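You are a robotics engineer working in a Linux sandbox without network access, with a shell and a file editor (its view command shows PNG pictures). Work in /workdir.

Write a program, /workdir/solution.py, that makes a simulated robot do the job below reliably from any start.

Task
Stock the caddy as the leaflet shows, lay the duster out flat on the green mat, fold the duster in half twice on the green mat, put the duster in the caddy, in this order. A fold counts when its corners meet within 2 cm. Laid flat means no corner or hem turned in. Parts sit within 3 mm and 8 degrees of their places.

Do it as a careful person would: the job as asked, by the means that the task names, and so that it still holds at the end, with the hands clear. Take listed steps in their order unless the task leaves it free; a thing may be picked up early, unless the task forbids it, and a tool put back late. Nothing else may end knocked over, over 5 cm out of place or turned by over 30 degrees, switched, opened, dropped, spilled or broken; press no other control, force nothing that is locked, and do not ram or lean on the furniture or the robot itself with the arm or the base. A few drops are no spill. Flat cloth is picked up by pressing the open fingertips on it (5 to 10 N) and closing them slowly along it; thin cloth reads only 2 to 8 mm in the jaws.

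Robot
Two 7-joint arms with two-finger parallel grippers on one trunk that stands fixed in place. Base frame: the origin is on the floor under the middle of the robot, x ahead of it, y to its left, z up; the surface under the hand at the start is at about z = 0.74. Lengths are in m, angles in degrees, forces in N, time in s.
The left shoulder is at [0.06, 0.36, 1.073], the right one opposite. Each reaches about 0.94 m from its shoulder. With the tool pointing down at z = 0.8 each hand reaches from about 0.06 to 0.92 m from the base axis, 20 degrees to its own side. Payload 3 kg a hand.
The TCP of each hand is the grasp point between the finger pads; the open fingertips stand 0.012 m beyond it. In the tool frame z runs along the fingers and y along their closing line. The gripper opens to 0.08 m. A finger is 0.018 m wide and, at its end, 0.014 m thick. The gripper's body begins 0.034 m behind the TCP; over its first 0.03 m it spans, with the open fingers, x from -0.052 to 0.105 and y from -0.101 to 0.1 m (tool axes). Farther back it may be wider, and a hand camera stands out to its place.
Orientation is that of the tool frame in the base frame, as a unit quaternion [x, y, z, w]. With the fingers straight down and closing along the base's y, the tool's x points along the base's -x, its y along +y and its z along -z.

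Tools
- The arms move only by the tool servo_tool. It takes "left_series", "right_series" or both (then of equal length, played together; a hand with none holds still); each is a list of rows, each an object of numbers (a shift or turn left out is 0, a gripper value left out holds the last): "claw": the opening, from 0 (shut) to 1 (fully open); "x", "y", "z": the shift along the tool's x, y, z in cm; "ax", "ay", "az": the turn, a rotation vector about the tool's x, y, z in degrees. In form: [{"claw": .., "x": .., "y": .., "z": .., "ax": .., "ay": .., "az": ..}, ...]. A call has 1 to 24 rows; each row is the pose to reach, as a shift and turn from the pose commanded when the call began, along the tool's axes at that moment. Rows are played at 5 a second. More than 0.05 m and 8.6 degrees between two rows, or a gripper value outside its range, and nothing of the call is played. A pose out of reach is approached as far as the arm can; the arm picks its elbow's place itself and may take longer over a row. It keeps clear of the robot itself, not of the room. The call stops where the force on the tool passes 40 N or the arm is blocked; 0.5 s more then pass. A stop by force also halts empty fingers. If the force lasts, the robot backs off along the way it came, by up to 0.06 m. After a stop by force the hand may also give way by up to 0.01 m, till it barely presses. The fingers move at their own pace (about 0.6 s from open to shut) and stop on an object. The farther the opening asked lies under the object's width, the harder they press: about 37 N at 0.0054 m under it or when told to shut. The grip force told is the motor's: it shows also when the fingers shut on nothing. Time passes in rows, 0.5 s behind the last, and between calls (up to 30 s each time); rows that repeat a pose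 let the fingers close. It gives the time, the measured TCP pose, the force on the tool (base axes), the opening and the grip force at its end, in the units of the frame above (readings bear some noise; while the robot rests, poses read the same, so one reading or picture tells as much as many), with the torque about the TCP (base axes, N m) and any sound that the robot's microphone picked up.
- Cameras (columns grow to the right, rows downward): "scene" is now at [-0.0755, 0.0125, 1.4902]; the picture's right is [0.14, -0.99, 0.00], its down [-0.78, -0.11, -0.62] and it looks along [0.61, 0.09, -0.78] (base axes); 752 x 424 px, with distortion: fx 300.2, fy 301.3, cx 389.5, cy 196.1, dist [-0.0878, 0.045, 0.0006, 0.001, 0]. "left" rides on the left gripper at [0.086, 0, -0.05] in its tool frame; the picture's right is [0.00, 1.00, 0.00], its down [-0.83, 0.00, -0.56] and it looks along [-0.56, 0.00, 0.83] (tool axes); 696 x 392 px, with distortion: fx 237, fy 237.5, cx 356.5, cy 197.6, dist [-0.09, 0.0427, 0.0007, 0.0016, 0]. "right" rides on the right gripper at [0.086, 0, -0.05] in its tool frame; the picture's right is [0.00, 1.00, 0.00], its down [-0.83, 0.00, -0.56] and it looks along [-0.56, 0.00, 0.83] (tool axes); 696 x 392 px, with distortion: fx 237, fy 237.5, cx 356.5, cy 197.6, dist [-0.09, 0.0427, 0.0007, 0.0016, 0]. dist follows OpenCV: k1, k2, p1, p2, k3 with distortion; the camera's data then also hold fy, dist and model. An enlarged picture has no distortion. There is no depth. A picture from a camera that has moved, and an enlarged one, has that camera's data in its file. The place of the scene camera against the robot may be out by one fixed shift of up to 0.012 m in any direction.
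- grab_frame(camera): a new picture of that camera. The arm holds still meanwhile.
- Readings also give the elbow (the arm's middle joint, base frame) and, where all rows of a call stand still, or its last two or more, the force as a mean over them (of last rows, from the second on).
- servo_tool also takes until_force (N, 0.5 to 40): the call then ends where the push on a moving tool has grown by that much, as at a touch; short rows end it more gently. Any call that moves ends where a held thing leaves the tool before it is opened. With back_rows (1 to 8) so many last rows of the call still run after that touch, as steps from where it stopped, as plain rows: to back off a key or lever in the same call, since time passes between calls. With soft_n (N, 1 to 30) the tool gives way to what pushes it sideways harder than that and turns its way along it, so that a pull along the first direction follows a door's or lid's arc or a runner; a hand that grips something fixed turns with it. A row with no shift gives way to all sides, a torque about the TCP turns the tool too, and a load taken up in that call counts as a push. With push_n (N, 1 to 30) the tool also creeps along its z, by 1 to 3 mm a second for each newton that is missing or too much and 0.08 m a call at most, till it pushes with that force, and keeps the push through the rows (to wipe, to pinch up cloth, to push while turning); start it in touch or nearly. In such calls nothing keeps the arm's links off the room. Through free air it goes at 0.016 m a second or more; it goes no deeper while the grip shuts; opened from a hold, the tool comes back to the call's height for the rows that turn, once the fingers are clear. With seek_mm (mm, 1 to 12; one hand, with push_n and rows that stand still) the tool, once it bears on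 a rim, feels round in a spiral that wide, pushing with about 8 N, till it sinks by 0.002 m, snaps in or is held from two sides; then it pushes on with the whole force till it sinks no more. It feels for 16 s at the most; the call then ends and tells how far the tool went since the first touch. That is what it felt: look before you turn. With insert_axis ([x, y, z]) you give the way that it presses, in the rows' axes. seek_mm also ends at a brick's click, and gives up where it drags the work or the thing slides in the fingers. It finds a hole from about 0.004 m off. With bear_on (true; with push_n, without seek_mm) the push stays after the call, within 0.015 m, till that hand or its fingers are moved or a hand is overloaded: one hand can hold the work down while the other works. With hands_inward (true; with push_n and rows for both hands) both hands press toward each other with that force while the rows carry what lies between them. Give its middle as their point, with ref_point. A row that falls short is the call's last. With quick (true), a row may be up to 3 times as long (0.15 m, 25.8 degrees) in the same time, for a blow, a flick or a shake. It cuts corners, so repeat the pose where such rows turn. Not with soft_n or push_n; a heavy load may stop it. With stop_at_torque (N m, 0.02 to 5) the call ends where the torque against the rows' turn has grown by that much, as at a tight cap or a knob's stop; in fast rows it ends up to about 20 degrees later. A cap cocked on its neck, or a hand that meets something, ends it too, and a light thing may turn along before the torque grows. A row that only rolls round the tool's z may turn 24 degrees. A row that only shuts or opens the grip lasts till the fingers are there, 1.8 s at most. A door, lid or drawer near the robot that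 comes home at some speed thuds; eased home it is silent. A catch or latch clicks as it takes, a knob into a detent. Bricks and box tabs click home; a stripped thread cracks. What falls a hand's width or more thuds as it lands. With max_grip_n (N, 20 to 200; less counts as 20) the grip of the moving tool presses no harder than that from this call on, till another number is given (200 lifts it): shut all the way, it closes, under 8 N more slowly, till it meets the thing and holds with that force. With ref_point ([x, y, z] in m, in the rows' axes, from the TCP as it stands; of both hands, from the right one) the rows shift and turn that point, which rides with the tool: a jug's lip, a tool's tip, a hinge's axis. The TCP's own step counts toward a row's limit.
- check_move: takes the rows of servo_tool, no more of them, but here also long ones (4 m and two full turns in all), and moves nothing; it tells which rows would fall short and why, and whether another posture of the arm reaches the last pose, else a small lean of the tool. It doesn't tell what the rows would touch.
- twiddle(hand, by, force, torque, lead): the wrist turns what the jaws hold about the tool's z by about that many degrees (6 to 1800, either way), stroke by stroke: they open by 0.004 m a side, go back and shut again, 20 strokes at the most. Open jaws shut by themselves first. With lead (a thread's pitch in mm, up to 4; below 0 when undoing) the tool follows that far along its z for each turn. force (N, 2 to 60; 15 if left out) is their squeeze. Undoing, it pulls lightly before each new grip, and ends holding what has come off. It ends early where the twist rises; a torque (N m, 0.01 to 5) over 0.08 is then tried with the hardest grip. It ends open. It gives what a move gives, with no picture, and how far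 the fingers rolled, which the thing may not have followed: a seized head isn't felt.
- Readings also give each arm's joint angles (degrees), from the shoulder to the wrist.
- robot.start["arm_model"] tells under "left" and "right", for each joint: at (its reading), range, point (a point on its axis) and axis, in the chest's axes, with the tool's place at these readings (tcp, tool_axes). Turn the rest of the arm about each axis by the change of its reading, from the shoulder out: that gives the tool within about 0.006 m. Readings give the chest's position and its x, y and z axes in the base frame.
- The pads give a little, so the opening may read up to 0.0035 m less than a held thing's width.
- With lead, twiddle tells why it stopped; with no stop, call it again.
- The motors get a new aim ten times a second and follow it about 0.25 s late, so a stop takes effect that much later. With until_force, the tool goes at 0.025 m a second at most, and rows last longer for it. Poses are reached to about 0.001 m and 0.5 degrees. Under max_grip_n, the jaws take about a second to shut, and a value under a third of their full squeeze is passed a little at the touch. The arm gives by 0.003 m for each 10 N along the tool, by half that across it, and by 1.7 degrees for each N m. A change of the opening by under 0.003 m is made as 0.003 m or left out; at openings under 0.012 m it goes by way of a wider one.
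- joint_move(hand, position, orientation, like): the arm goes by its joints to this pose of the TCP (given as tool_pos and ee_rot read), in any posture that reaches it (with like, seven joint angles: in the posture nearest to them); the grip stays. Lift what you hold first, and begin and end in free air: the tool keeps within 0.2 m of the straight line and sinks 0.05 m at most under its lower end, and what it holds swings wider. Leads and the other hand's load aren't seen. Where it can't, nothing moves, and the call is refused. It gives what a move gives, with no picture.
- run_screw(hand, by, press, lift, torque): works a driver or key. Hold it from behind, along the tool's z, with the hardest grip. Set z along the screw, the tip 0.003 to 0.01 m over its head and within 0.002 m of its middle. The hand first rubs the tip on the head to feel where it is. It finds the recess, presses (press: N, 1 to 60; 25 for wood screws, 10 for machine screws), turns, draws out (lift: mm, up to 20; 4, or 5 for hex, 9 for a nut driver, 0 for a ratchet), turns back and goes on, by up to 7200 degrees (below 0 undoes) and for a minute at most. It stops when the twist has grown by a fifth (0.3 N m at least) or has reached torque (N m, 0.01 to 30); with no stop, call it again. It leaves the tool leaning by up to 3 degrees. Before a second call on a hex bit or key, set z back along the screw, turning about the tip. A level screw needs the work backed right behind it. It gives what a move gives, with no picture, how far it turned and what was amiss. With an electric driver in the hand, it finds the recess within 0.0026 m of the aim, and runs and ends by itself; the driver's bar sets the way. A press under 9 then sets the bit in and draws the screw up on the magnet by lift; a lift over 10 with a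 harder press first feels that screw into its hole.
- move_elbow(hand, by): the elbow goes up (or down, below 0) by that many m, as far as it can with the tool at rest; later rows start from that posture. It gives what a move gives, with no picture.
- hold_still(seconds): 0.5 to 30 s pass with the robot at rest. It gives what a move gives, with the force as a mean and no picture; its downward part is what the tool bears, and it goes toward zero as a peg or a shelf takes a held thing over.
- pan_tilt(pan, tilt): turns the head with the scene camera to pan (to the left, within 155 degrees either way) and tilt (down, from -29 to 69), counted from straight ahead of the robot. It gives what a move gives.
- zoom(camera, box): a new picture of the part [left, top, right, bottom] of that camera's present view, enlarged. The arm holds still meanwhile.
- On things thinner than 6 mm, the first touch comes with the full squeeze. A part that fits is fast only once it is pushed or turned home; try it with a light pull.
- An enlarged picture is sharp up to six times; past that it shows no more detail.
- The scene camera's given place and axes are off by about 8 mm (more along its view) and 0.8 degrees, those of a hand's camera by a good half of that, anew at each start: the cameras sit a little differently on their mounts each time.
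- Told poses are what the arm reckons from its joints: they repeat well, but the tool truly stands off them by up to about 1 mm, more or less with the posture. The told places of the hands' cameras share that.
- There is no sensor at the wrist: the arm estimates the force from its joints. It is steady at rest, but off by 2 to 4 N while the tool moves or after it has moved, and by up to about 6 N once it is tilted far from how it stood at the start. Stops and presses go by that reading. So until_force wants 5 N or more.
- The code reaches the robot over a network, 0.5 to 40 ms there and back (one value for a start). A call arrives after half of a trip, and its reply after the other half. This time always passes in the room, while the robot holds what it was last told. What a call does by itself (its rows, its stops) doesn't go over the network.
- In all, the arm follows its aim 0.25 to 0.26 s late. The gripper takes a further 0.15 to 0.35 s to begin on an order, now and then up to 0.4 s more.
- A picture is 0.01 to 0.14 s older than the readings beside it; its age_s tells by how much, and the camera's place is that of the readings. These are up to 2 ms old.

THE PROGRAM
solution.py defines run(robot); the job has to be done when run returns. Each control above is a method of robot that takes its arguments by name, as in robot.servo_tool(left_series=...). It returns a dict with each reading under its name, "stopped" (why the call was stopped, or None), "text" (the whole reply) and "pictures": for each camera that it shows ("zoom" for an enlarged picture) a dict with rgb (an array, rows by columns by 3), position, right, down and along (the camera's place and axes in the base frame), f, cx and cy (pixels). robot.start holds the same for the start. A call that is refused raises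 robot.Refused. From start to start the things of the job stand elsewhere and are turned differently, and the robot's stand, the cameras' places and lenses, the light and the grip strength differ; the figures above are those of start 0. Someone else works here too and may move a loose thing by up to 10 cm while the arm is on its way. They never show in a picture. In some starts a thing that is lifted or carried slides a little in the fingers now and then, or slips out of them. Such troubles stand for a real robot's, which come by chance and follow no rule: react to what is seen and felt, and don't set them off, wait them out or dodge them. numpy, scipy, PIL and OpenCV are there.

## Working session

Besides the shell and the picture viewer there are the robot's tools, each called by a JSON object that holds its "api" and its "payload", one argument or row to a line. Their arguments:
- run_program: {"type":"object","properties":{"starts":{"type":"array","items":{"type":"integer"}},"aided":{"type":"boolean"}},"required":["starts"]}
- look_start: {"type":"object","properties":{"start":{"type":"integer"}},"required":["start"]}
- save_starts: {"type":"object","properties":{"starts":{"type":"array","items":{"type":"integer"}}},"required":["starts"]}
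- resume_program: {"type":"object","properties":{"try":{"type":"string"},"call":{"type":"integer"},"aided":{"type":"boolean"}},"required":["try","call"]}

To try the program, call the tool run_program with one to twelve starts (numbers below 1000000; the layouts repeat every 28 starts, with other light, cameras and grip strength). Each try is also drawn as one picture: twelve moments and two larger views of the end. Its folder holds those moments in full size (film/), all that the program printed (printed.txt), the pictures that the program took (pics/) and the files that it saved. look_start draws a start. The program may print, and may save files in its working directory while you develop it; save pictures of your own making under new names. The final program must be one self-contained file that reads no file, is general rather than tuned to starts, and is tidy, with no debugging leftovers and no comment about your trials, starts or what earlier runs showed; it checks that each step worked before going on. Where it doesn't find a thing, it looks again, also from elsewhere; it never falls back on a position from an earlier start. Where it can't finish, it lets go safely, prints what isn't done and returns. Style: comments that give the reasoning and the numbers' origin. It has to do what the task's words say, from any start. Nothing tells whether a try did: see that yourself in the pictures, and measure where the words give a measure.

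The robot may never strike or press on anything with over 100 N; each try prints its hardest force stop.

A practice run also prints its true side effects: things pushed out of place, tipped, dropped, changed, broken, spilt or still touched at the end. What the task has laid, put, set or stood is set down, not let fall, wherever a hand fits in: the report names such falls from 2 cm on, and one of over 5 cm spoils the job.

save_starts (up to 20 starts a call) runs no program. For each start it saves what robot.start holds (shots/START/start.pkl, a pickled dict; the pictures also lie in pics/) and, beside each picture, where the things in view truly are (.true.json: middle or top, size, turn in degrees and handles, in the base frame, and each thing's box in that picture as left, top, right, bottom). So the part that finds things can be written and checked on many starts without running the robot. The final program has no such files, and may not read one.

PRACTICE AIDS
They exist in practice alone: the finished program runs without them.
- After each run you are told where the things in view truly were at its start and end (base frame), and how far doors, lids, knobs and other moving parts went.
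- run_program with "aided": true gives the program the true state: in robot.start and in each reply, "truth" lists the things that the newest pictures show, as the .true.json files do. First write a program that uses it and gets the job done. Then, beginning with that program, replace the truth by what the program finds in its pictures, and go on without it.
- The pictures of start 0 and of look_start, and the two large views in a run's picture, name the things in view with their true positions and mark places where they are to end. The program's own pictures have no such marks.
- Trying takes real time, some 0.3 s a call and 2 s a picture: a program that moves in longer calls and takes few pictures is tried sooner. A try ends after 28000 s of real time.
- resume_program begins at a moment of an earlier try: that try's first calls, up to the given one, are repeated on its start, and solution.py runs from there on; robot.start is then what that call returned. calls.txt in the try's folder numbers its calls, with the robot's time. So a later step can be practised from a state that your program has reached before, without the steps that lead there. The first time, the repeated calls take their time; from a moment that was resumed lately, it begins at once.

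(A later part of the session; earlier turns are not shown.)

```bash
cd /workdir; mkdir -p view; python3 -c "
import pickle, numpy as np, cv2
ims=[]
for i in range(28):
    s=pickle.load(open(f'shots/{i}/start.pkl','rb'))
    ims.append(s['pictures']['scene']['rgb'])
for k in range(0,28,12):
    sub=ims[k:k+12]
    sub=[cv2.resize(x,(600,338)) for x in sub]
    while len(sub)%3: sub.append(np.zeros_like(sub[0]))
    M=np.vstack([np.hstack(sub[j:j+3]) for j in range(0,len(sub),3)])
    cv2.imwrite(f'view/scenes{k}.png',M[:,:,::-1])
"
```

```text
(no output)
```

View /workdir/view/scenes0.png

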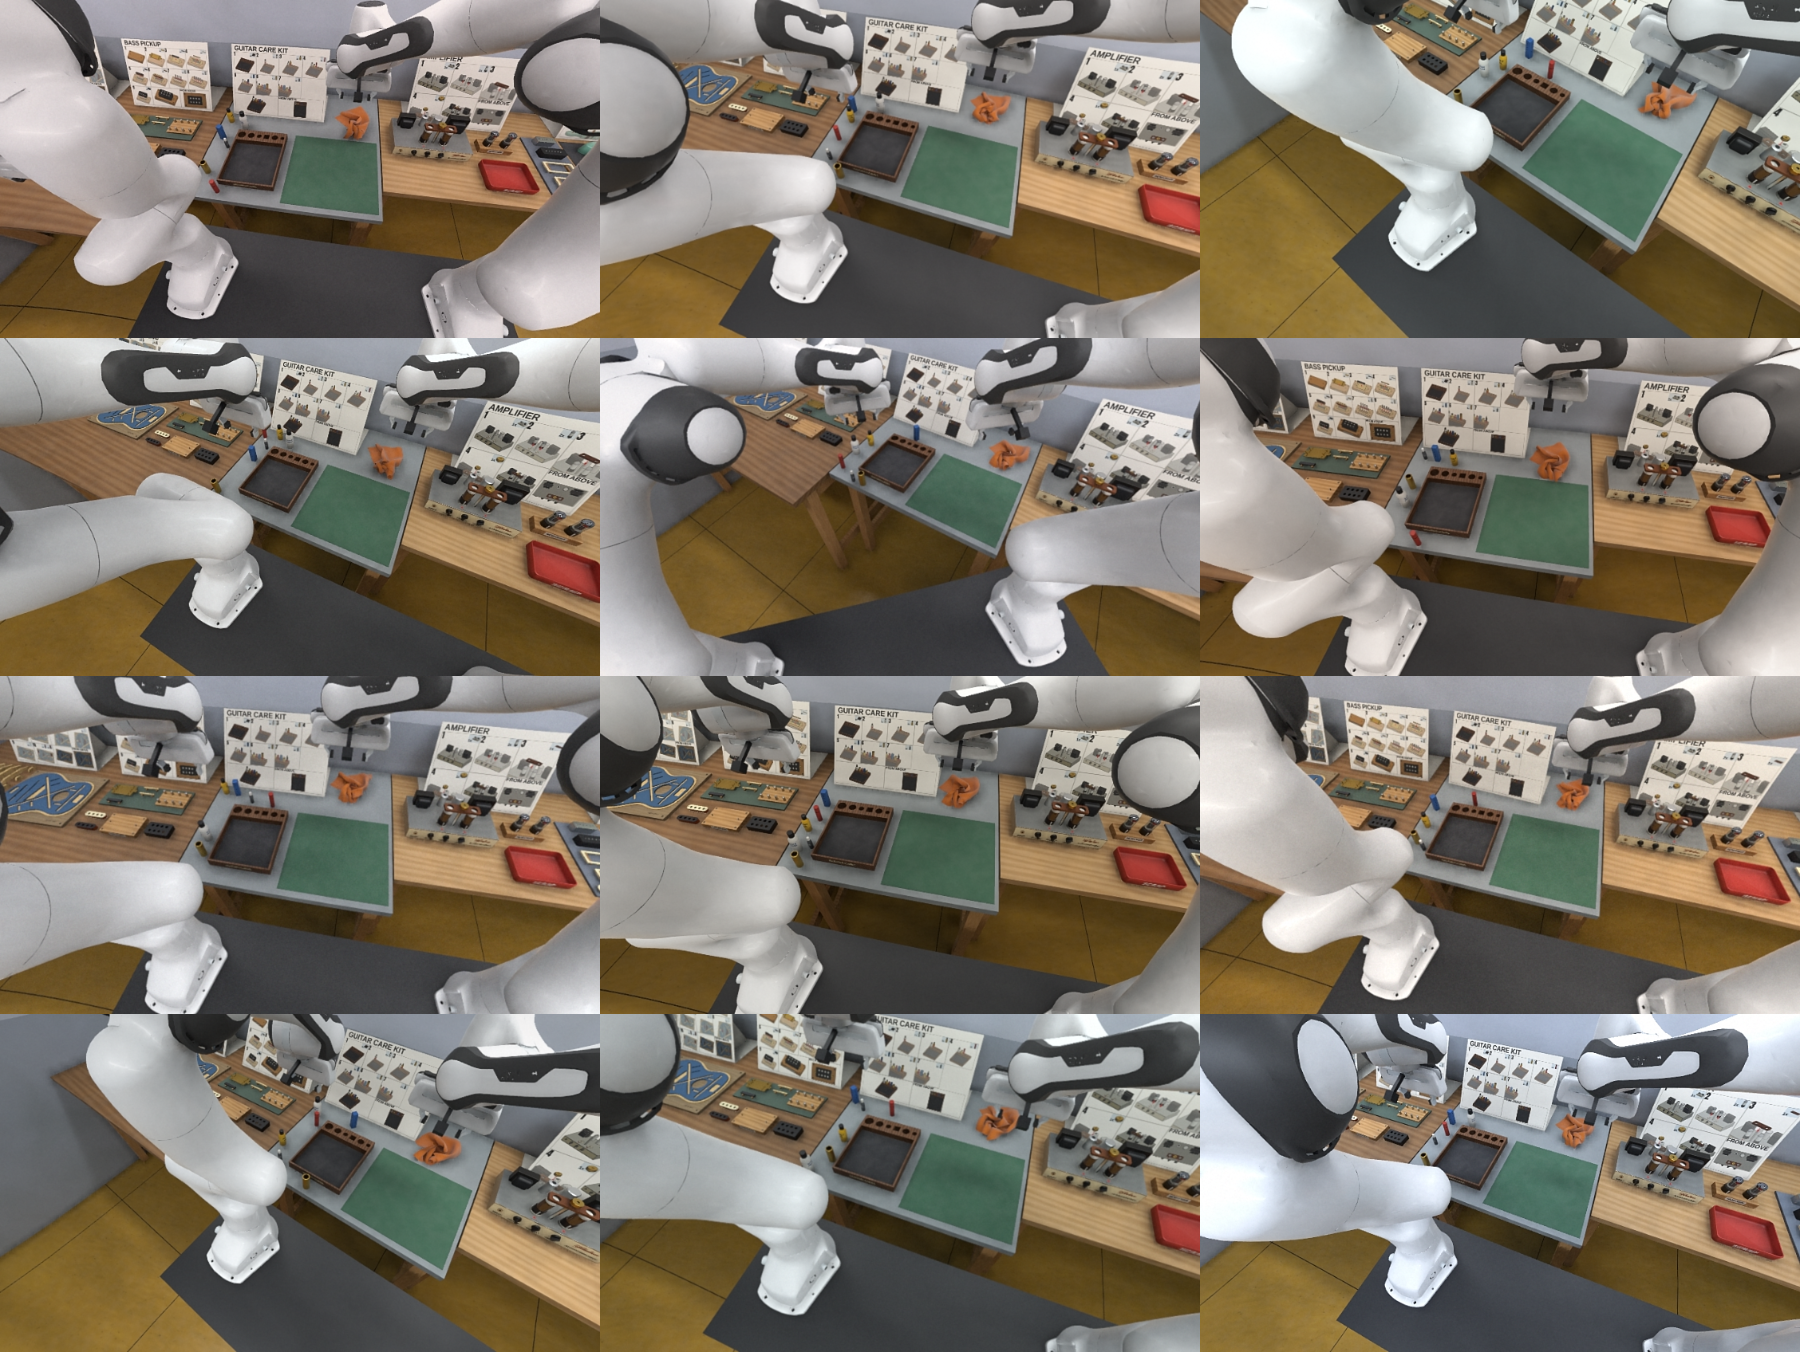

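```bash
cd /workdir; cat > solution.py <<'EOF'
import numpy as np, cv2, pickle, time
def run(robot):
    print(robot.start.get('truth'))
    t=time.time()
    r=robot.zoom(camera='scene', box=[280,45,430,160]); print(r['text'], {k:v for k,v in r['pictures']['zoom'].items() if k!='rgb'}, r['pictures']['zoom']['rgb'].shape)
    robot.zoom(camera='scene', box=[240,130,380,245])
    robot.zoom(camera='scene', box=[400,125,485,185])
    robot.zoom(camera='right', box=[260,120,430,270])
    r=robot.servo_tool(right_series=[dict(x=2),dict(x=4)])
    print(r['text']); print(r.keys(), r['pictures'].keys())
    r=robot.joint_move(hand='left', position=[0.45,0.32,0.95], orientation=[0,1,0,0])
    print(r['text'])
    r=robot.grab_frame(camera='left'); print(r['text'])
    r=robot.joint_move(hand='left', position=[0.58,0.32,0.93], orientation=[0,1,0,0])
    r=robot.grab_frame(camera='left'); print(r['text'])
    r=robot.check_move(left_series=[dict(x=-30),dict(x=-60)]); print(r)
    print(time.time()-t)
EOF
```

```text
(no output)
```

{"api": "run_program", "payload": {
  "starts": [0],
  "aided": true
}}

```text
start 0: the program ran to its end; ended at 5 s after 10 calls; force stops 0; side effects: none; picture: runs/004_start0/film.png
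truly, at the start (base frame, m): graphite tube middle [0.495, 0.454, 0.767], turned -4.0 degrees; brass slide middle [0.368, 0.49, 0.77], turned 4.0 degrees; fret oil bottle middle [0.646, 0.491, 0.777], turned -171.0 degrees; string wax stick middle [0.29, 0.421, 0.774], turned -73.0 degrees; guitar polish bottle middle [0.616, 0.416, 0.785], turned 46.0 degrees; soundhole humidifier middle [0.541, 0.492, 0.777], turned 73.0 degrees; duster middle [0.69, -0.06, 0.756], its own corners [[0.599, -0.012, 0.75], [0.599, -0.071, 0.744], [0.789, -0.057, 0.741], [0.726, 0.032, 0.745]], 31% lying open; green mat top [0.437, 0.017, 0.742], turned 90.0 degrees; caddy top [0.422, 0.323, 0.746], turned 90.0 degrees; burnt valve middle [0.585, -0.322, 0.829], turned -90.0 degrees; thumb nut middle [0.585, -0.36, 0.886], turned -90.0 degrees; retainer bar middle [0.585, -0.36, 0.874], turned -90.0 degrees; pickup cover middle [0.417, 0.668, 0.751], turned -90.0 degrees; amplifier chassis middle [0.62, -0.36, 0.815], turned -90.0 degrees; burnt valve middle [0.585, -0.398, 0.829], turned -90.0 degrees; black coil middle [0.389, 0.968, 0.746], turned -90.0 degrees
truly, at the end (base frame, m): graphite tube middle [0.495, 0.454, 0.767], turned -4.0 degrees; brass slide middle [0.368, 0.49, 0.77], turned 4.0 degrees; fret oil bottle middle [0.646, 0.491, 0.777], turned -171.0 degrees; string wax stick middle [0.29, 0.421, 0.774], turned -73.0 degrees; guitar polish bottle middle [0.616, 0.416, 0.785], turned 46.0 degrees; soundhole humidifier middle [0.541, 0.492, 0.777], turned 73.0 degrees; duster middle [0.69, -0.06, 0.756], its own corners [[0.599, -0.012, 0.75], [0.599, -0.071, 0.744], [0.789, -0.057, 0.741], [0.726, 0.032, 0.745]], 31% lying open; green mat top [0.437, 0.017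, 0.742], turned 90.0 degrees; caddy top [0.422, 0.323, 0.746], turned 90.0 degrees; caddy middle [0.447, 0.323, 0.755], turned -90.0 degrees; leaflet middle [0.787, 0.287, 0.873], turned -90.0 degrees; burnt valve middle [0.585, -0.322, 0.829], turned -90.0 degrees; thumb nut middle [0.585, -0.36, 0.886], turned -90.0 degrees; retainer bar middle [0.585, -0.36, 0.874], turned -90.0 degrees; pole piece middle [0.597, 0.644, 0.76], turned -90.0 degrees; pole piece middle [0.547, 0.644, 0.76], turned -90.0 degrees
 2 (row 1: the arm is stretched; short by 0.017 m and 0.0 degrees; no clear posture reaches the last pose from here)', 'truth': [{'name': 'graphite tube', 'centre': [0.495, 0.454, 0.767], 'size': [0.015, 0.015, 0.054], 'yaw': -4.0, 'tilt': 0, 'foot_top_z': [0.74, 0.794]}, {'name': 'brass slide', 'centre': [0.368, 0.49, 0.77], 'size': [0.024, 0.024, 0.06], 'yaw': 4.0, 'tilt': 0, 'foot_top_z': [0.74, 0.8]}, {'name': 'fret oil bottle', 'centre': [0.646, 0.491, 0.777], 'size': [0.026, 0.026, 0.074], 'yaw': -171.0, 'tilt': 0, 'foot_top_z': [0.74, 0.814]}, {'name': 'string wax stick', 'centre': [0.29, 0.421, 0.774], 'size': [0.018, 0.018, 0.068], 'yaw': -73.0, 'tilt': 0, 'foot_top_z': [0.74, 0.808]}, {'name': 'guitar polish bottle', 'centre': [0.616, 0.416, 0.785], 'size': [0.032, 0.032, 0.09], 'yaw': 46.0, 'tilt': 0, 'foot_top_z': [0.74, 0.83]}, {'name': 'soundhole humidifier', 'centre': [0.541, 0.492, 0.777], 'size': [0.021, 0.021, 0.074], 'yaw': 73.0, 'tilt': 0, 'foot_top_z': [0.74, 0.814]}, {'name': 'duster', 'centre': [0.69, -0.06, 0.756], 'corners': [[0.599, -0.012, 0.75], [0.614, -0.091, 0.749], [0.811, -0.088, 0.741], [0.726, 0.032, 0.745]], 'top_z': 0.801, 'own_corners': [[0.599, -0.012, 0.75], [0.599, -0.071, 0.744], [0.789, -0.057, 0.741], [0.726, 0.032, 0.745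]], 'lies_open': 0.31}, {'name': 'green mat', 'top': [0.437, 0.017, 0.742], 'size': [0.34, 0.32], 'yaw': 90.0}, {'name': 'caddy', 'top': [0.422, 0.323, 0.746], 'size': [0.194, 0.19], 'yaw': 90.0}, {'name': 'caddy', 'centre': [0.447, 0.323, 0.755], 'size': [0.21, 0.256, 0.03], 'yaw': -90.0, 'tilt': 0, 'foot_top_z': [0.74, 0.77]}, {'name': 'leaflet', 'centre': [0.787, 0.287, 0.873], 'size': [0.42, 0.193, 0.265], 'yaw': -90.0, 'tilt': 0, 'foot_top_z': [0.74, 1.005]}, {'name': 'burnt valve', 'centre': [0.585, -0.322, 0.829], 'size': [0.032, 0.032, 0.086], 'yaw': -90.0, 'tilt': 0, 'foot_top_z': [0.786, 0.872]}, {'name': 'thumb nut', 'centre': [0.585, -0.36, 0.886], 'size': [0.026, 0.026, 0.015], 'yaw': -90.0, 'tilt': 0, 'foot_top_z': [0.878, 0.893]}, {'name': 'retainer bar', 'centre': [0.585, -0.36, 0.874], 'size': [0.112, 0.032, 0.008], 'yaw': -90.0, 'tilt': 0, 'foot_top_z': [0.87, 0.878]}, {'name': 'pole piece', 'centre': [0.597, 0.644, 0.76], 'size': [0.01, 0.01, 0.024], 'yaw': -90.0, 'tilt': 0, 'foot_top_z': [0.748, 0.772]}, {'name': 'pole piece', 'centre': [0.547, 0.644, 0.76], 'size': [0.01, 0.01, 0.024], 'yaw': -90.0, 'tilt': 0, 'foot_top_z': [0.748, 0.772]}], 'pictures': {}}
8.939235925674438
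```

```bash
cd /workdir; ls -R runs/004_start0; cat runs/004_start0/calls.txt; cut -c1-400 runs/004_start0/printed.txt | head -90
```

```text
runs/004_start0:
calls.txt
film
film.png
pics
printed.txt
solution.py

runs/004_start0/film:
00_0s.png
01_0s.png
02_0s.png
03_5s.png
04_5s.png
05_5s.png
06_5s.png
07_5s.png
08_5s.png
09_5s.png
10_5s.png
11_5s.png

runs/004_start0/pics:
000_left.json
000_left.png
000_right.json
000_right.png
000_scene.json
000_scene.png
001_zoom.json
001_zoom.png
002_zoom.json
002_zoom.png
003_zoom.json
003_zoom.png
004_zoom.json
004_zoom.png
007_left.json
007_left.png
010_left.json
010_left.png
1 0.1 s zoom
2 0.1 s zoom
3 0.1 s zoom
4 0.1 s zoom
5 1.1 s servo_tool
6 3.4 s joint_move
7 3.4 s grab_frame
8 5.0 s joint_move
9 5.1 s grab_frame
10 5.1 s check_move
[{'name': 'graphite tube', 'centre': [0.495, 0.454, 0.767], 'size': [0.015, 0.015, 0.054], 'yaw': -4.0, 'tilt': 0, 'foot_top_z': [0.74, 0.794]}, {'name': 'brass slide', 'centre': [0.368, 0.49, 0.77], 'size': [0.024, 0.024, 0.06], 'yaw': 4.0, 'tilt': 0, 'foot_top_z': [0.74, 0.8]}, {'name': 'fret oil bottle', 'centre': [0.646, 0.491, 0.777], 'size': [0.026, 0.026, 0.074], 'yaw': -171.0, 'tilt': 0, '
3.53 times; it has an f, cx and cy of its own {'position': array([-0.0755,  0.0125,  1.4902]), 'right': array([ 0.1397, -0.9902,  0.    ]), 'down': array([-0.7769, -0.1096, -0.62  ]), 'along': array([ 0.6139,  0.0866, -0.7846]), 'f': 1059.2, 'cx': 502.2, 'cy': 547.6, 'age_s': 0.051} (421, 752, 3)
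t: 1.1
left_tool_pos: [0.1338, 0.773, 0.9861]
left_ee_rot: [0.001, 1.0, -0.001, 0.0]
left_ft_force: [-0.1, -0.1, -0.3]
left_moment: [-0.04, -0.07, -0.03]
left_width: 0.0799
left_grip_force: 0.0
left_joint angles: [-80.2, -15.1, 0.4, 148.9, 0.1, 46.3, -80.0]
left_elbow: [0.0601, 0.3572, 1.3999]
right_tool_pos: [0.5344, -0.031, 0.9889]
right_ee_rot: [0.0, 1.0, 0.0, 0.001]
right_ft_force: [-1.8, 0.5, -1.5]
right_moment: [0.01, -0.04, 0.1]
right_width: 0.0799
right_grip_force: 0.0
right_joint angles: [29.4, 10.2, 5.6, 118.3, -1.3, 51.5, 35.6]
right_elbow: [0.1748, -0.286, 1.3701]
right joints allow a turn about the tool's z of: [80.0, -250.0]
chest position: [0.0003, 0.0001, 1.0732]
chest axes: [[1.0, 0.0, -0.0002], [0.0, 1.0, -0.0001], [0.0002, 0.0001, 1.0]]
head pan, tilt: [8.0, 51.7]
dict_keys(['stopped', 'text', 't', 'left_tool_pos', 'left_ee_rot', 'left_ft_force', 'left_moment', 'left_width', 'left_grip_force', 'left_joint angles', 'left_elbow', 'right_tool_pos', 'right_ee_rot', 'right_ft_force', 'right_moment', 'right_width', 'right_grip_force', 'right_joint angles', 'right_elbow', "right joints allow a turn about the tool's z of", 'chest position', 'chest axes', 'head pan,
t: 3.4
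left_tool_pos: [0.4502, 0.3199, 0.9503]
left_ee_rot: [0.0, 1.0, 0.001, 0.001]
left_ft_force: [0.2, -1.1, -0.9]
left_moment: [-0.02, 0.1, -0.05]
left_width: 0.0799
left_grip_force: 0.1
left_joint angles: [-45.9, -25.2, 54.8, 154.4, 29.4, 44.7, -15.7]
left_elbow: [0.0451, 0.248, 1.3791]
right_tool_pos: [0.5345, -0.0315, 0.9892]
right_ee_rot: [0.0, 1.0, 0.0, 0.0]
right_ft_force: [-2.1, 0.7, -1.3]
right_moment: [-0.34, 0.09, 0.42]
right_width: 0.0799
right_grip_force: 0.0
right_joint angles: [29.3, 10.2, 5.6, 118.2, -1.3, 51.6, 35.5]
right_elbow: [0.1748, -0.286, 1.3701]
chest position: [0.0001, -0.0001, 1.0732]
chest axes: [[1.0, -0.0001, 0.0], [0.0001, 1.0, 0.0], [0.0, 0.0, 1.0]]
head pan, tilt: [8.0, 51.7]
taken
taken
{'stopped': None, 'text': 'left hand would fall short: row 1, 2 (row 1: the arm is stretched; short by 0.017 m and 0.0 degrees; no clear posture reaches the last pose from here)', 'left hand would fall short': 'row 1, 2 (row 1: the arm is stretched; short by 0.017 m and 0.0 degrees; no clear posture reaches the last pose from here)', 'truth': [{'name': 'graphite tube', 'centre': [0.495, 0.454, 0.7
8.939235925674438
```

View /workdir/runs/004_start0/pics/001_zoom.png

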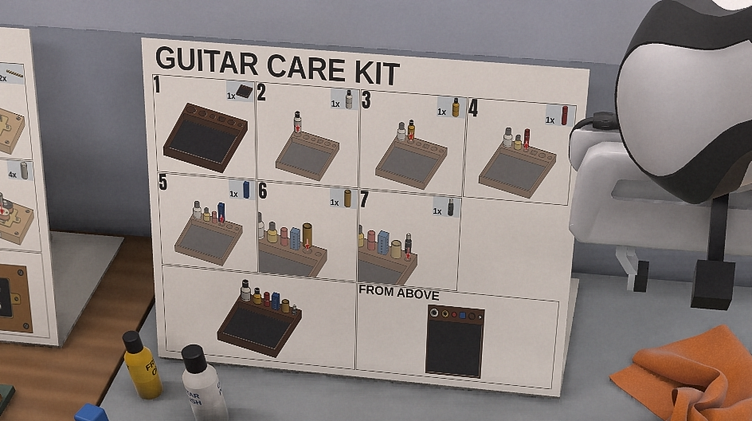

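View /workdir/runs/004_start0/pics/002_zoom.png

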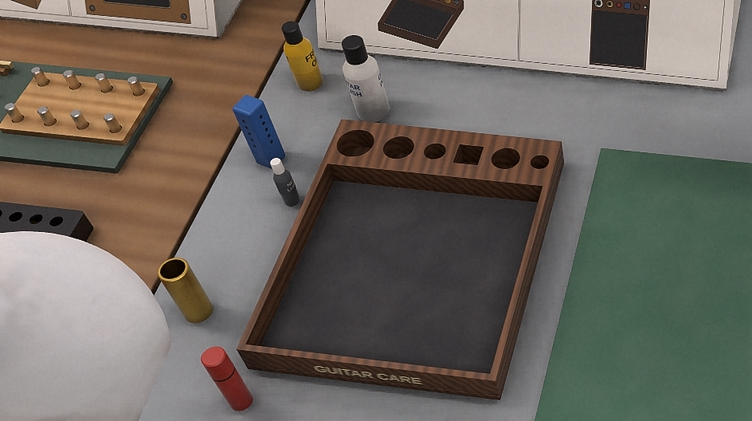

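View /workdir/runs/004_start0/pics/004_zoom.png

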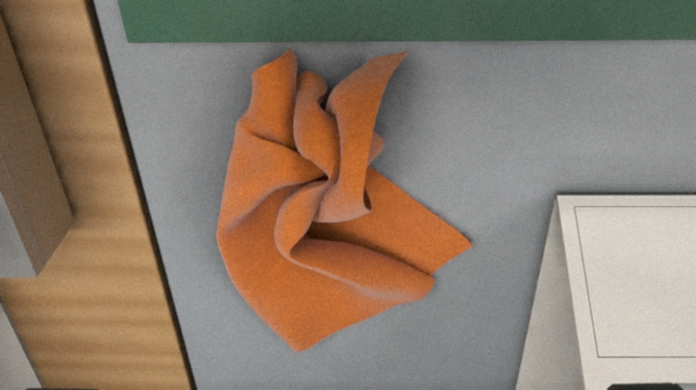

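View /workdir/runs/004_start0/pics/007_left.png

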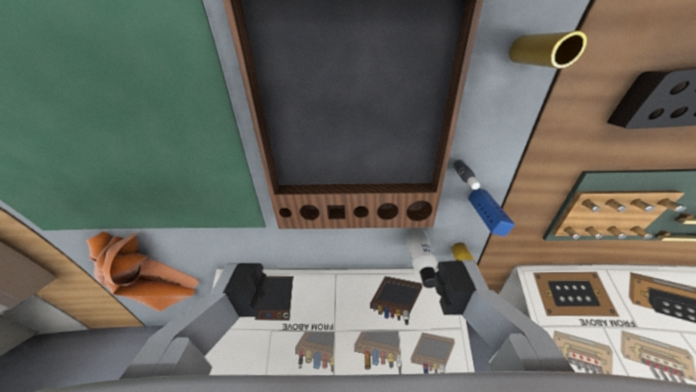

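View /workdir/runs/004_start0/film.png

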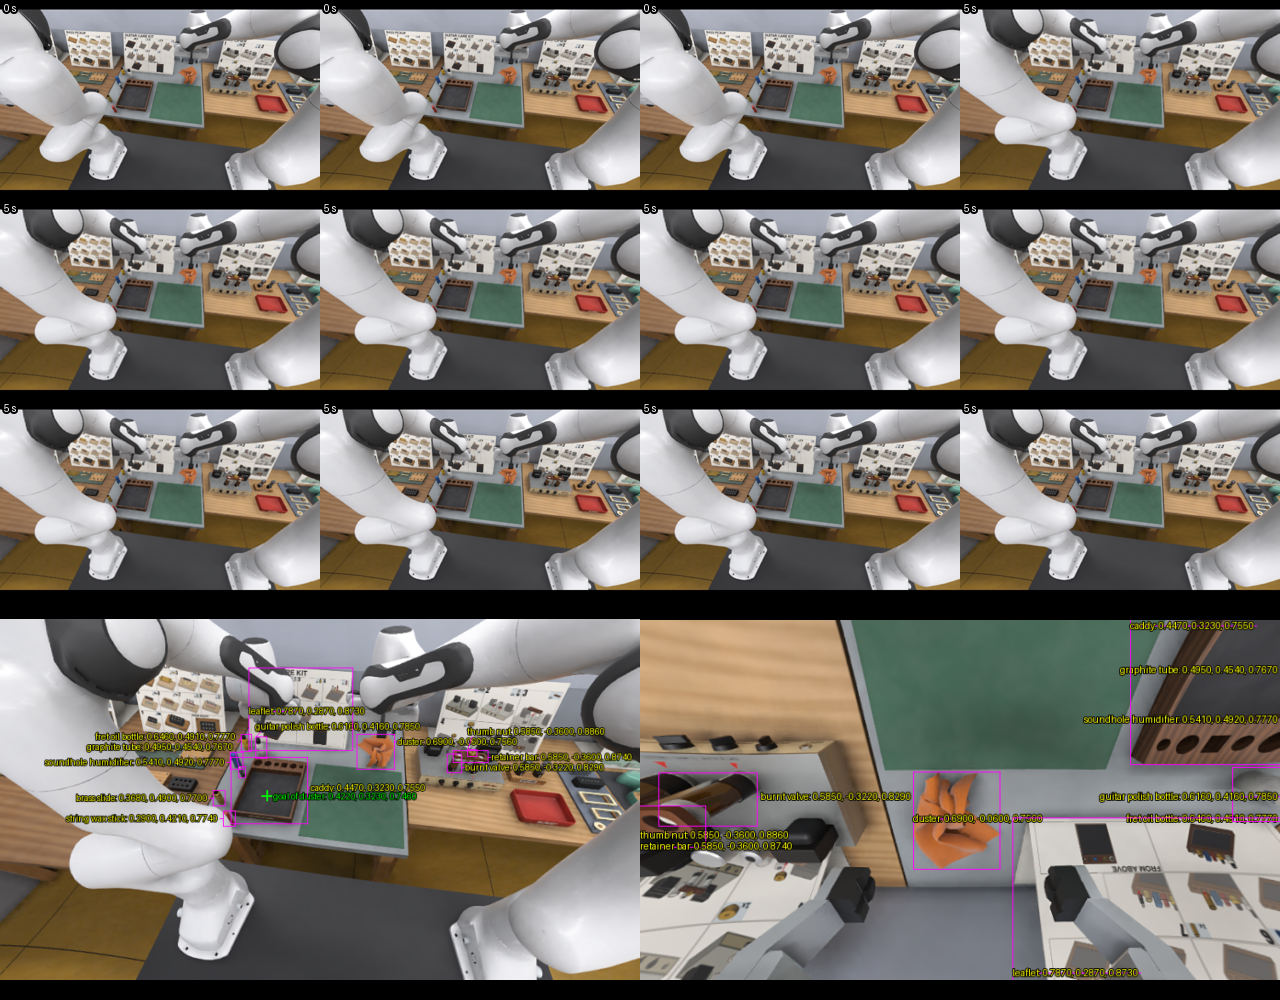

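```bash
cd /workdir; cat > solution.py <<'EOF'
import numpy as np, cv2, pickle, time
from scipy.spatial.transform import Rotation as Rot
def run(robot):
    # tool tilted so that the camera looks at the leaflet
    R=Rot.from_euler('y',-35,degrees=True)*Rot.from_quat([0,1,0,0])
    r=robot.joint_move(hand='left', position=[0.56,0.29,0.97], orientation=list(R.as_quat()))
    r=robot.grab_frame(camera='left')
    p=r['pictures']['left']
    def px(P):
        d=np.array(P)-p['position']; z=d@p['along']
        return p['cx']+p['f']*(d@p['right'])/z, p['cy']+p['f']*(d@p['down'])/z
    for P in [(0.715,0.39,0.79),(0.715,0.185,0.79),(0.74,0.44,0.865),(0.74,0.34,0.865),(0.74,0.235,0.865),(0.765,0.34,0.93),(0.765,0.235,0.93),(0.765,0.135,0.93)]:
        u,v=px(P)
        robot.zoom(camera='left', box=[u-70,v-40,u+70,v+40])
EOF
```

```text
(no output)
```

{"api": "run_program", "payload": {
  "starts": [0]
}}

```text
start 0: the program ran to its end; ended at 3 s after 10 calls; force stops 0; side effects: none; picture: runs/005_start0/film.png
truly, at the start (base frame, m): graphite tube middle [0.495, 0.454, 0.767], turned -4.0 degrees; brass slide middle [0.368, 0.49, 0.77], turned 4.0 degrees; fret oil bottle middle [0.646, 0.491, 0.777], turned -171.0 degrees; string wax stick middle [0.29, 0.421, 0.774], turned -73.0 degrees; guitar polish bottle middle [0.616, 0.416, 0.785], turned 46.0 degrees; soundhole humidifier middle [0.541, 0.492, 0.777], turned 73.0 degrees; duster middle [0.69, -0.06, 0.756], its own corners [[0.599, -0.012, 0.75], [0.599, -0.071, 0.744], [0.789, -0.057, 0.741], [0.726, 0.032, 0.745]], 31% lying open; green mat top [0.437, 0.017, 0.742], turned 90.0 degrees; caddy top [0.422, 0.323, 0.746], turned 90.0 degrees; burnt valve middle [0.585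, -0.322, 0.829], turned -90.0 degrees; thumb nut middle [0.585, -0.36, 0.886], turned -90.0 degrees; retainer bar middle [0.585, -0.36, 0.874], turned -90.0 degrees; pickup cover middle [0.417, 0.668, 0.751], turned -90.0 degrees; amplifier chassis middle [0.62, -0.36, 0.815], turned -90.0 degrees; burnt valve middle [0.585, -0.398, 0.829], turned -90.0 degrees; black coil middle [0.389, 0.968, 0.746], turned -90.0 degrees
truly, at the end (base frame, m): graphite tube middle [0.495, 0.454, 0.767], turned -4.0 degrees; brass slide middle [0.368, 0.49, 0.77], turned 4.0 degrees; fret oil bottle middle [0.646, 0.491, 0.777], turned -171.0 degrees; string wax stick middle [0.29, 0.421, 0.774], turned -73.0 degrees; guitar polish bottle middle [0.616, 0.416, 0.785], turned 46.0 degrees; soundhole humidifier middle [0.541, 0.492, 0.777], turned 73.0 degrees; duster middle [0.69, -0.06, 0.756], its own corners [[0.599, -0.012, 0.75], [0.599, -0.071, 0.744], [0.789, -0.057, 0.741], [0.726, 0.032, 0.745]], 31% lying open; green mat top [0.437, 0.017, 0.742], turned 90.0 degrees; caddy top [0.422, 0.323, 0.746], turned 90.0 degrees; caddy middle [0.447, 0.323, 0.755], turned -90.0 degrees; leaflet middle [0.787, 0.287, 0.873], turned -90.0 degrees; burnt valve middle [0.585, -0.322, 0.829], turned -90.0 degrees; thumb nut middle [0.585, -0.36, 0.886], turned -90.0 degrees; retainer bar middle [0.585, -0.36, 0.874], turned -90.0 degrees; amplifier chassis middle [0.62, -0.36, 0.815], turned -90.0 degrees; burnt valve middle [0.585, -0.398, 0.829], turned -90.0 degrees
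```

```bash
cd /workdir; cat > mont.py <<'EOF'
import sys, cv2, numpy as np, argparse
ap=argparse.ArgumentParser(); ap.add_argument('out'); ap.add_argument('files',nargs='+'); ap.add_argument('-c',type=int,default=3); ap.add_argument('-w',type=int,default=600); ap.add_argument('-r',action='store_true'); ap.add_argument('--crop',type=int,nargs=4)
a=ap.parse_args()
ims=[]
for f in a.files:
    im=cv2.imread(f)
    if a.crop: im=im[a.crop[1]:a.crop[3],a.crop[0]:a.crop[2]]
    if a.r: im=im[::-1,::-1].copy()
    s=a.w/im.shape[1]; im=cv2.resize(im,(a.w,int(round(im.shape[0]*s))),interpolation=cv2.INTER_AREA if s<1 else cv2.INTER_CUBIC)
    lab='/'.join(f.split('/')[-3:]).replace('pics/','').replace('.png','')[-38:]
    cv2.putText(im,lab,(3,13),0,0.42,(0,0,0),3); cv2.putText(im,lab,(3,13),0,0.42,(0,255,255),1)
    ims.append(im)
h=max(i.shape[0] for i in ims)
ims=[np.vstack([i,np.zeros((h-i.shape[0],a.w,3),np.uint8)]) for i in ims]
while len(ims)%a.c: ims.append(np.zeros_like(ims[0]))
cv2.imwrite(a.out,np.vstack([np.hstack(ims[j:j+a.c]) for j in range(0,len(ims),a.c)]))
EOF
python3 mont.py view/m.png runs/005_start0/pics/00[2-9]*.png runs/005_start0/pics/010*.png -r -w 620
```

```text
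(no output)
```

View /workdir/view/m.png

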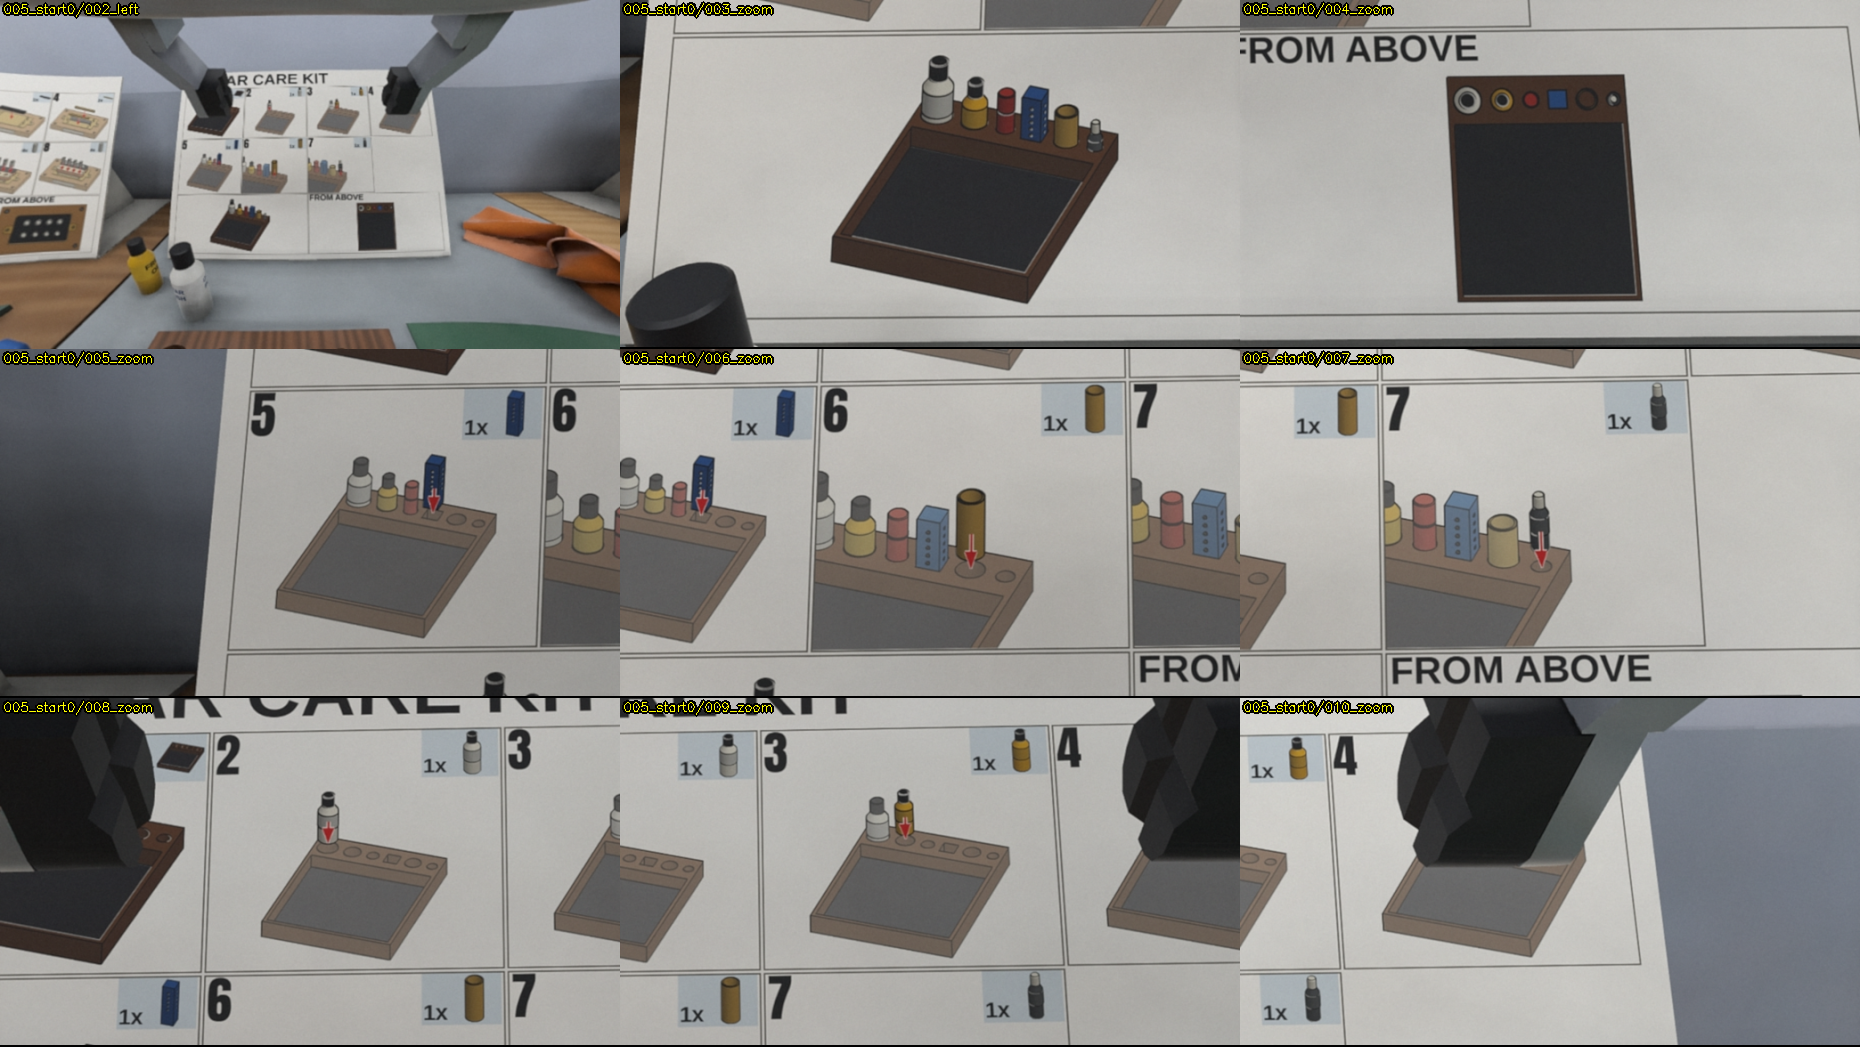

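```bash
cd /workdir; mkdir -p dev; cat > dev/xlib.py <<'EOF'
import numpy as np, cv2, pickle, time, math
from scipy.spatial.transform import Rotation as Rot, Slerp
np.set_printoptions(precision=4, suppress=True, linewidth=200)
DOWN=np.diag([-1.,1.,-1.])
def rz(d): return Rot.from_euler('z',d,degrees=True).as_matrix()
def rax(ax,d):
    ax=np.array(ax,float); return Rot.from_rotvec(ax/np.linalg.norm(ax)*np.radians(d)).as_matrix()
def down(yaw): return rz(yaw)@DOWN
class Bot:
    def __init__(s,robot):
        s.r=robot; s.last=robot.start; s.truth=robot.start.get('truth'); s.t0=time.time()
        if 'left_tool_pos' not in s.last: s.call('hold_still',seconds=0.5)
    def call(s,name,**k):
        r=getattr(s.r,name)(**k)
        if 'left_tool_pos' in r: s.last=r
        if r.get('truth'): s.truth=r['truth']
        if r.get('stopped'): print('   stopped:',name,r['stopped'])
        return r
    def pose(s,h): return np.array(s.last[h+'_tool_pos']), Rot.from_quat(s.last[h+'_ee_rot']).as_matrix()
    def thing(s,n):
        for t in s.truth or []:
            if t['name']==n: return t
    def state(s,h,tag=''):
        L=s.last; print(tag,'t',L['t'],'real %.0f'%(time.time()-s.t0),h,L[h+'_tool_pos'],'F',L[h+'_ft_force'],'w',L[h+'_width'],'g',L[h+'_grip_force'],'q',L[h+'_joint angles'])
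    def play(s,tracks,**k):
        """tracks: hand -> list of (p,R,claw)"""
        n=max(len(v) for v in tracks.values())
        for i in range(0,n,24):
            a={}
            for h,tr in tracks.items():
                tr=tr+[tr[-1]]*(n-len(tr))
                p0,R0=s.pose(h); rows=[]
                for p,R,c in tr[i:i+24]:
                    d=R0.T@(np.array(p)-p0)*100; v=np.degrees(Rot.from_matrix(R0.T@R).as_rotvec())
                    row=dict(x=float(d[0]),y=float(d[1]),z=float(d[2]),ax=float(v[0]),ay=float(v[1]),az=float(v[2]))
                    if c is not None: row['claw']=float(c)
                    rows.append(row)
                a[h+'_series']=rows
            r=s.call('servo_tool',**a,**k)
            if r.get('stopped'): break
        return r
    def go(s,step=0.045,turn=8.0,opts={},**ways):
        """ways: hand -> list of (p,R or None,claw) waypoints, equal in number"""
        cur={h:s.pose(h) for h in ways}; tr={h:[] for h in ways}
        for j in range(len(next(iter(ways.values())))):
            n=1; tg={}
            for h,w in ways.items():
                p,R,c=(list(w[j])+[None,None])[:3]
                p=cur[h][0] if p is None else np.array(p,float); R=cur[h][1] if R is None else R
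                tg[h]=(p,R,c)
                n=max(n,math.ceil(np.linalg.norm(p-cur[h][0])/step),math.ceil(np.degrees(Rot.from_matrix(cur[h][1].T@R).magnitude())/turn))
            for h,(p,R,c) in tg.items():
                p0,R0=cur[h]; v=Rot.from_matrix(R0.T@R).as_rotvec()
                for i in range(1,n+1): tr[h].append((p0+(p-p0)*i/n,R0@Rot.from_rotvec(v*i/n).as_matrix(),c))
                cur[h]=(p,R)
        return s.play(tr,**opts)
    def pic(s,c): return s.call('grab_frame',camera=c)['pictures'][c]
    def zoom_at(s,c,pic,P,half):
        d=np.array(P)-pic['position']; z=d@pic['along']; x,y=d@pic['right']/z,d@pic['down']/z
        k=1+pic['dist'][0]*(x*x+y*y)+pic['dist'][1]*(x*x+y*y)**2
        u,v=pic['cx']+pic['f']*x*k,pic['cy']+pic['f']*y*k; h=half*pic['f']/z
        H,W=pic['rgb'].shape[:2]
        return s.call('zoom',camera=c,box=[float(max(0,u-h)),float(max(0,v-h)),float(min(W,u+h)),float(min(H,v+h))])['pictures']['zoom']
    def duster(s,tag=''):
        t=s.thing('duster')
        print(tag,'duster',t and {k:v for k,v in t.items() if k not in('name','box')})
        return t
    def pinch(s,h,force=7,n=8,w0=None):
        w0=s.last[h+'_width']/0.08 if w0 is None else w0
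        s.call('servo_tool',**{h+'_series':[dict(z=0.5*i) for i in range(1,7)]},until_force=5); s.state(h,'touch')
        r=s.call('servo_tool',**{h+'_series':[dict(claw=w0)]*2+[dict(claw=w0*(1-i/n)) for i in range(1,n+1)]+[dict(claw=0)]*3},push_n=force); s.state(h,'pinch')
        return r
EOF
cat > dev/e1.py <<'EOF'
def run(robot):
    b=Bot(robot); S=robot.start['pictures']['scene']
    t=b.duster(); c=np.array(t['own_corners'][3])
    b.go(left=[([0.35,0.45,1.05],down(0))])
    d=np.array(t['centre'])-c; d[2]=0; d/=np.linalg.norm(d)
    g=c+d*0.02
    yaw=np.degrees(np.arctan2(d[1],d[0]))+90
    yaw=(yaw+90)%180-90
    print(c,g,yaw)
    b.go(right=[([g[0],g[1],0.85],down(yaw),0.5)]); b.pic('right')
    b.go(right=[([g[0],g[1],0.765],down(yaw),0.5)]); b.pic('right'); b.state('right')
    b.pinch('right'); b.pic('right'); b.duster()
    b.go(right=[([g[0],g[1],0.85],None)],step=0.02); b.state('right'); b.pic('right'); b.duster()
    b.go(right=[([0.55,0,1.0],None),([0.45,0,1.2],down(0))],step=0.03); b.state('right'); b.pic('right');
    S=b.pic('scene'); b.duster(); b.zoom_at('scene',S,[0.45,0,1.0],0.25)
    b.state('right')
EOF
cat dev/xlib.py dev/e1.py > solution.py
```

```text
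(no output)
```

{"api": "run_program", "payload": {
  "starts": [0],
  "aided": true
}}

```text
start 0: the program ran to its end; ended at 16 s after 14 calls; force stops 1, the hardest at 40 N; side effects: none; picture: runs/006_start0/film.png
truly, at the start (base frame, m): graphite tube middle [0.495, 0.454, 0.767], turned -4.0 degrees; brass slide middle [0.368, 0.49, 0.77], turned 4.0 degrees; fret oil bottle middle [0.646, 0.491, 0.777], turned -171.0 degrees; string wax stick middle [0.29, 0.421, 0.774], turned -73.0 degrees; guitar polish bottle middle [0.616, 0.416, 0.785], turned 46.0 degrees; soundhole humidifier middle [0.541, 0.492, 0.777], turned 73.0 degrees; duster middle [0.69, -0.06, 0.756], its own corners [[0.599, -0.012, 0.75], [0.599, -0.071, 0.744], [0.789, -0.057, 0.741], [0.726, 0.032, 0.745]], 31% lying open; green mat top [0.437, 0.017, 0.742], turned 90.0 degrees; caddy top [0.422, 0.323, 0.746], turned 90.0 degrees; burnt valve middle [0.585, -0.322, 0.829], turned -90.0 degrees; thumb nut middle [0.585, -0.36, 0.886], turned -90.0 degrees; retainer bar middle [0.585, -0.36, 0.874], turned -90.0 degrees; pickup cover middle [0.417, 0.668, 0.751], turned -90.0 degrees; amplifier chassis middle [0.62, -0.36, 0.815], turned -90.0 degrees; burnt valve middle [0.585, -0.398, 0.829], turned -90.0 degrees; black coil middle [0.389, 0.968, 0.746], turned -90.0 degrees
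truly, at the end (base frame, m): graphite tube middle [0.495, 0.454, 0.767], turned -4.0 degrees; brass slide middle [0.368, 0.49, 0.77], turned 4.0 degrees; fret oil bottle middle [0.646, 0.491, 0.777], turned -171.0 degrees; string wax stick middle [0.29, 0.421, 0.774], turned -73.0 degrees; guitar polish bottle middle [0.616, 0.416, 0.785], turned 46.0 degrees; soundhole humidifier middle [0.541, 0.492, 0.777], turned 73.0 degrees; duster middle [0.69, -0.06, 0.756], its own corners [[0.599, -0.012, 0.75], [0.599, -0.071, 0.744], [0.789, -0.057, 0.741], [0.726, 0.032, 0.745]], 31% lying open; green mat top [0.437, 0.017, 0.742], turned 90.0 degrees; caddy top [0.422, 0.323, 0.746], turned 90.0 degrees; caddy middle [0.447, 0.323, 0.755], turned -90.0 degrees; pickup cover middle [0.417, 0.668, 0.751], turned -90.0 degrees; pole piece middle [0.547, 0.644, 0.76], turned -90.0 degrees; pole piece middle [0.547, 0.677, 0.76], turned -90.0 degrees; pole piece middle [0.597, 0.644, 0.76], turned -90.0 degrees; pole piece middle [0.547, 0.71, 0.76], turned -90.0 degrees; pole piece middle [0.597, 0.677, 0.76], turned -90.0 degrees
 duster {'centre': [0.69, -0.06, 0.756], 'corners': [[0.599, -0.012, 0.75], [0.614, -0.091, 0.749], [0.811, -0.088, 0.741], [0.726, 0.032, 0.745]], 'top_z': 0.801, 'own_corners': [[0.599, -0.012, 0.75], [0.599, -0.071, 0.744], [0.789, -0.057, 0.741], [0.726, 0.032, 0.745]], 'lies_open': 0.31}
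[0.726 0.032 0.745] [0.7187 0.0134 0.745 ] -21.3706222693432
   stopped: servo_tool stopped in row 2 (right hand): the force on the tool passed its limit at 40 N (the readings are from after the stop); the commanded pose is now the measured one
 t 5.1 real 7 right [0.7195, 0.0147, 0.8106] F [-2.8, 0.3, -0.1] w 0.04 g 0.0 q [29.2, 56.9, 0.5, 69.3, 0.2, 53.3, 49.9]
   stopped: servo_tool stopped in row 2 (right hand): the force on the tool changed by as much as was asked; the commanded pose now lies on the row's line, as far along as the tool got
touch t 6.1 real 8 right [0.7196, 0.015, 0.8103] F [-4.1, -1.0, 0.1] w 0.04 g 0.1 q [29.2, 56.9, 0.5, 69.4, 0.2, 53.0, 49.9]
pinch t 10.9 real 13 right [0.7198, 0.016, 0.8067] F [-8.8, -3.3, 7.2] w 0.0 g 28.4 q [29.1, 56.7, 0.6, 70.7, 0.2, 50.6, 49.4]
 duster {'centre': [0.69, -0.06, 0.756], 'corners': [[0.599, -0.012, 0.75], [0.614, -0.091, 0.749], [0.811, -0.088, 0.741], [0.726, 0.032, 0.745]], 'top_z': 0.801, 'own_corners': [[0.599, -0.012, 0.75], [0.599, -0.071, 0.744], [0.789, -0.057, 0.741], [0.726, 0.032, 0.745]], 'lies_open': 0.31}
 t 12.0 real 16 right [0.7197, 0.0134, 0.8454] F [-1.2, 1.8, 0.5] w 0.0 g 28.3 q [29.4, 53.5, 0.2, 69.9, 0.0, 56.3, 50.4]
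 duster {'centre': [0.69, -0.06, 0.756], 'corners': [[0.599, -0.012, 0.75], [0.614, -0.091, 0.749], [0.811, -0.088, 0.741], [0.726, 0.032, 0.745]], 'top_z': 0.801, 'own_corners': [[0.599, -0.012, 0.75], [0.599, -0.071, 0.744], [0.789, -0.057, 0.741], [0.726, 0.032, 0.745]], 'lies_open': 0.31}
 t 15.8 real 20 right [0.4493, -0.0021, 1.1999] F [-0.8, 2.0, 0.1] w 0.0 g 28.6 q [36.1, -6.4, 6.1, 106.9, 0.9, 79.1, 41.9]
 duster {'centre': [0.69, -0.06, 0.756], 'corners': [[0.599, -0.012, 0.75], [0.614, -0.091, 0.749], [0.811, -0.088, 0.741], [0.726, 0.032, 0.745]], 'top_z': 0.801, 'own_corners': [[0.599, -0.012, 0.75], [0.599, -0.071, 0.744], [0.789, -0.057, 0.741], [0.726, 0.032, 0.745]], 'lies_open': 0.31}
 t 15.8 real 23 right [0.4493, -0.0021, 1.1999] F [-0.8, 2.0, 0.1] w 0.0 g 28.6 q [36.1, -6.4, 6.1, 106.9, 0.9, 79.1, 41.9]
```

```bash
cd /workdir; ls runs/006_start0/pics; python3 mont.py view/m.png runs/006_start0/film/04* runs/006_start0/pics/00[3-6]*.png runs/006_start0/pics/014*.png -c 2 -w 750
```

```text
000_left.json
000_left.png
000_right.json
000_right.png
000_scene.json
000_scene.png
003_right.json
003_right.png
006_right.json
006_right.png
010_right.json
010_right.png
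012_right.json
012_right.png
014_right.json
014_right.png
015_scene.json
015_scene.png
016_zoom.json
016_zoom.png
```

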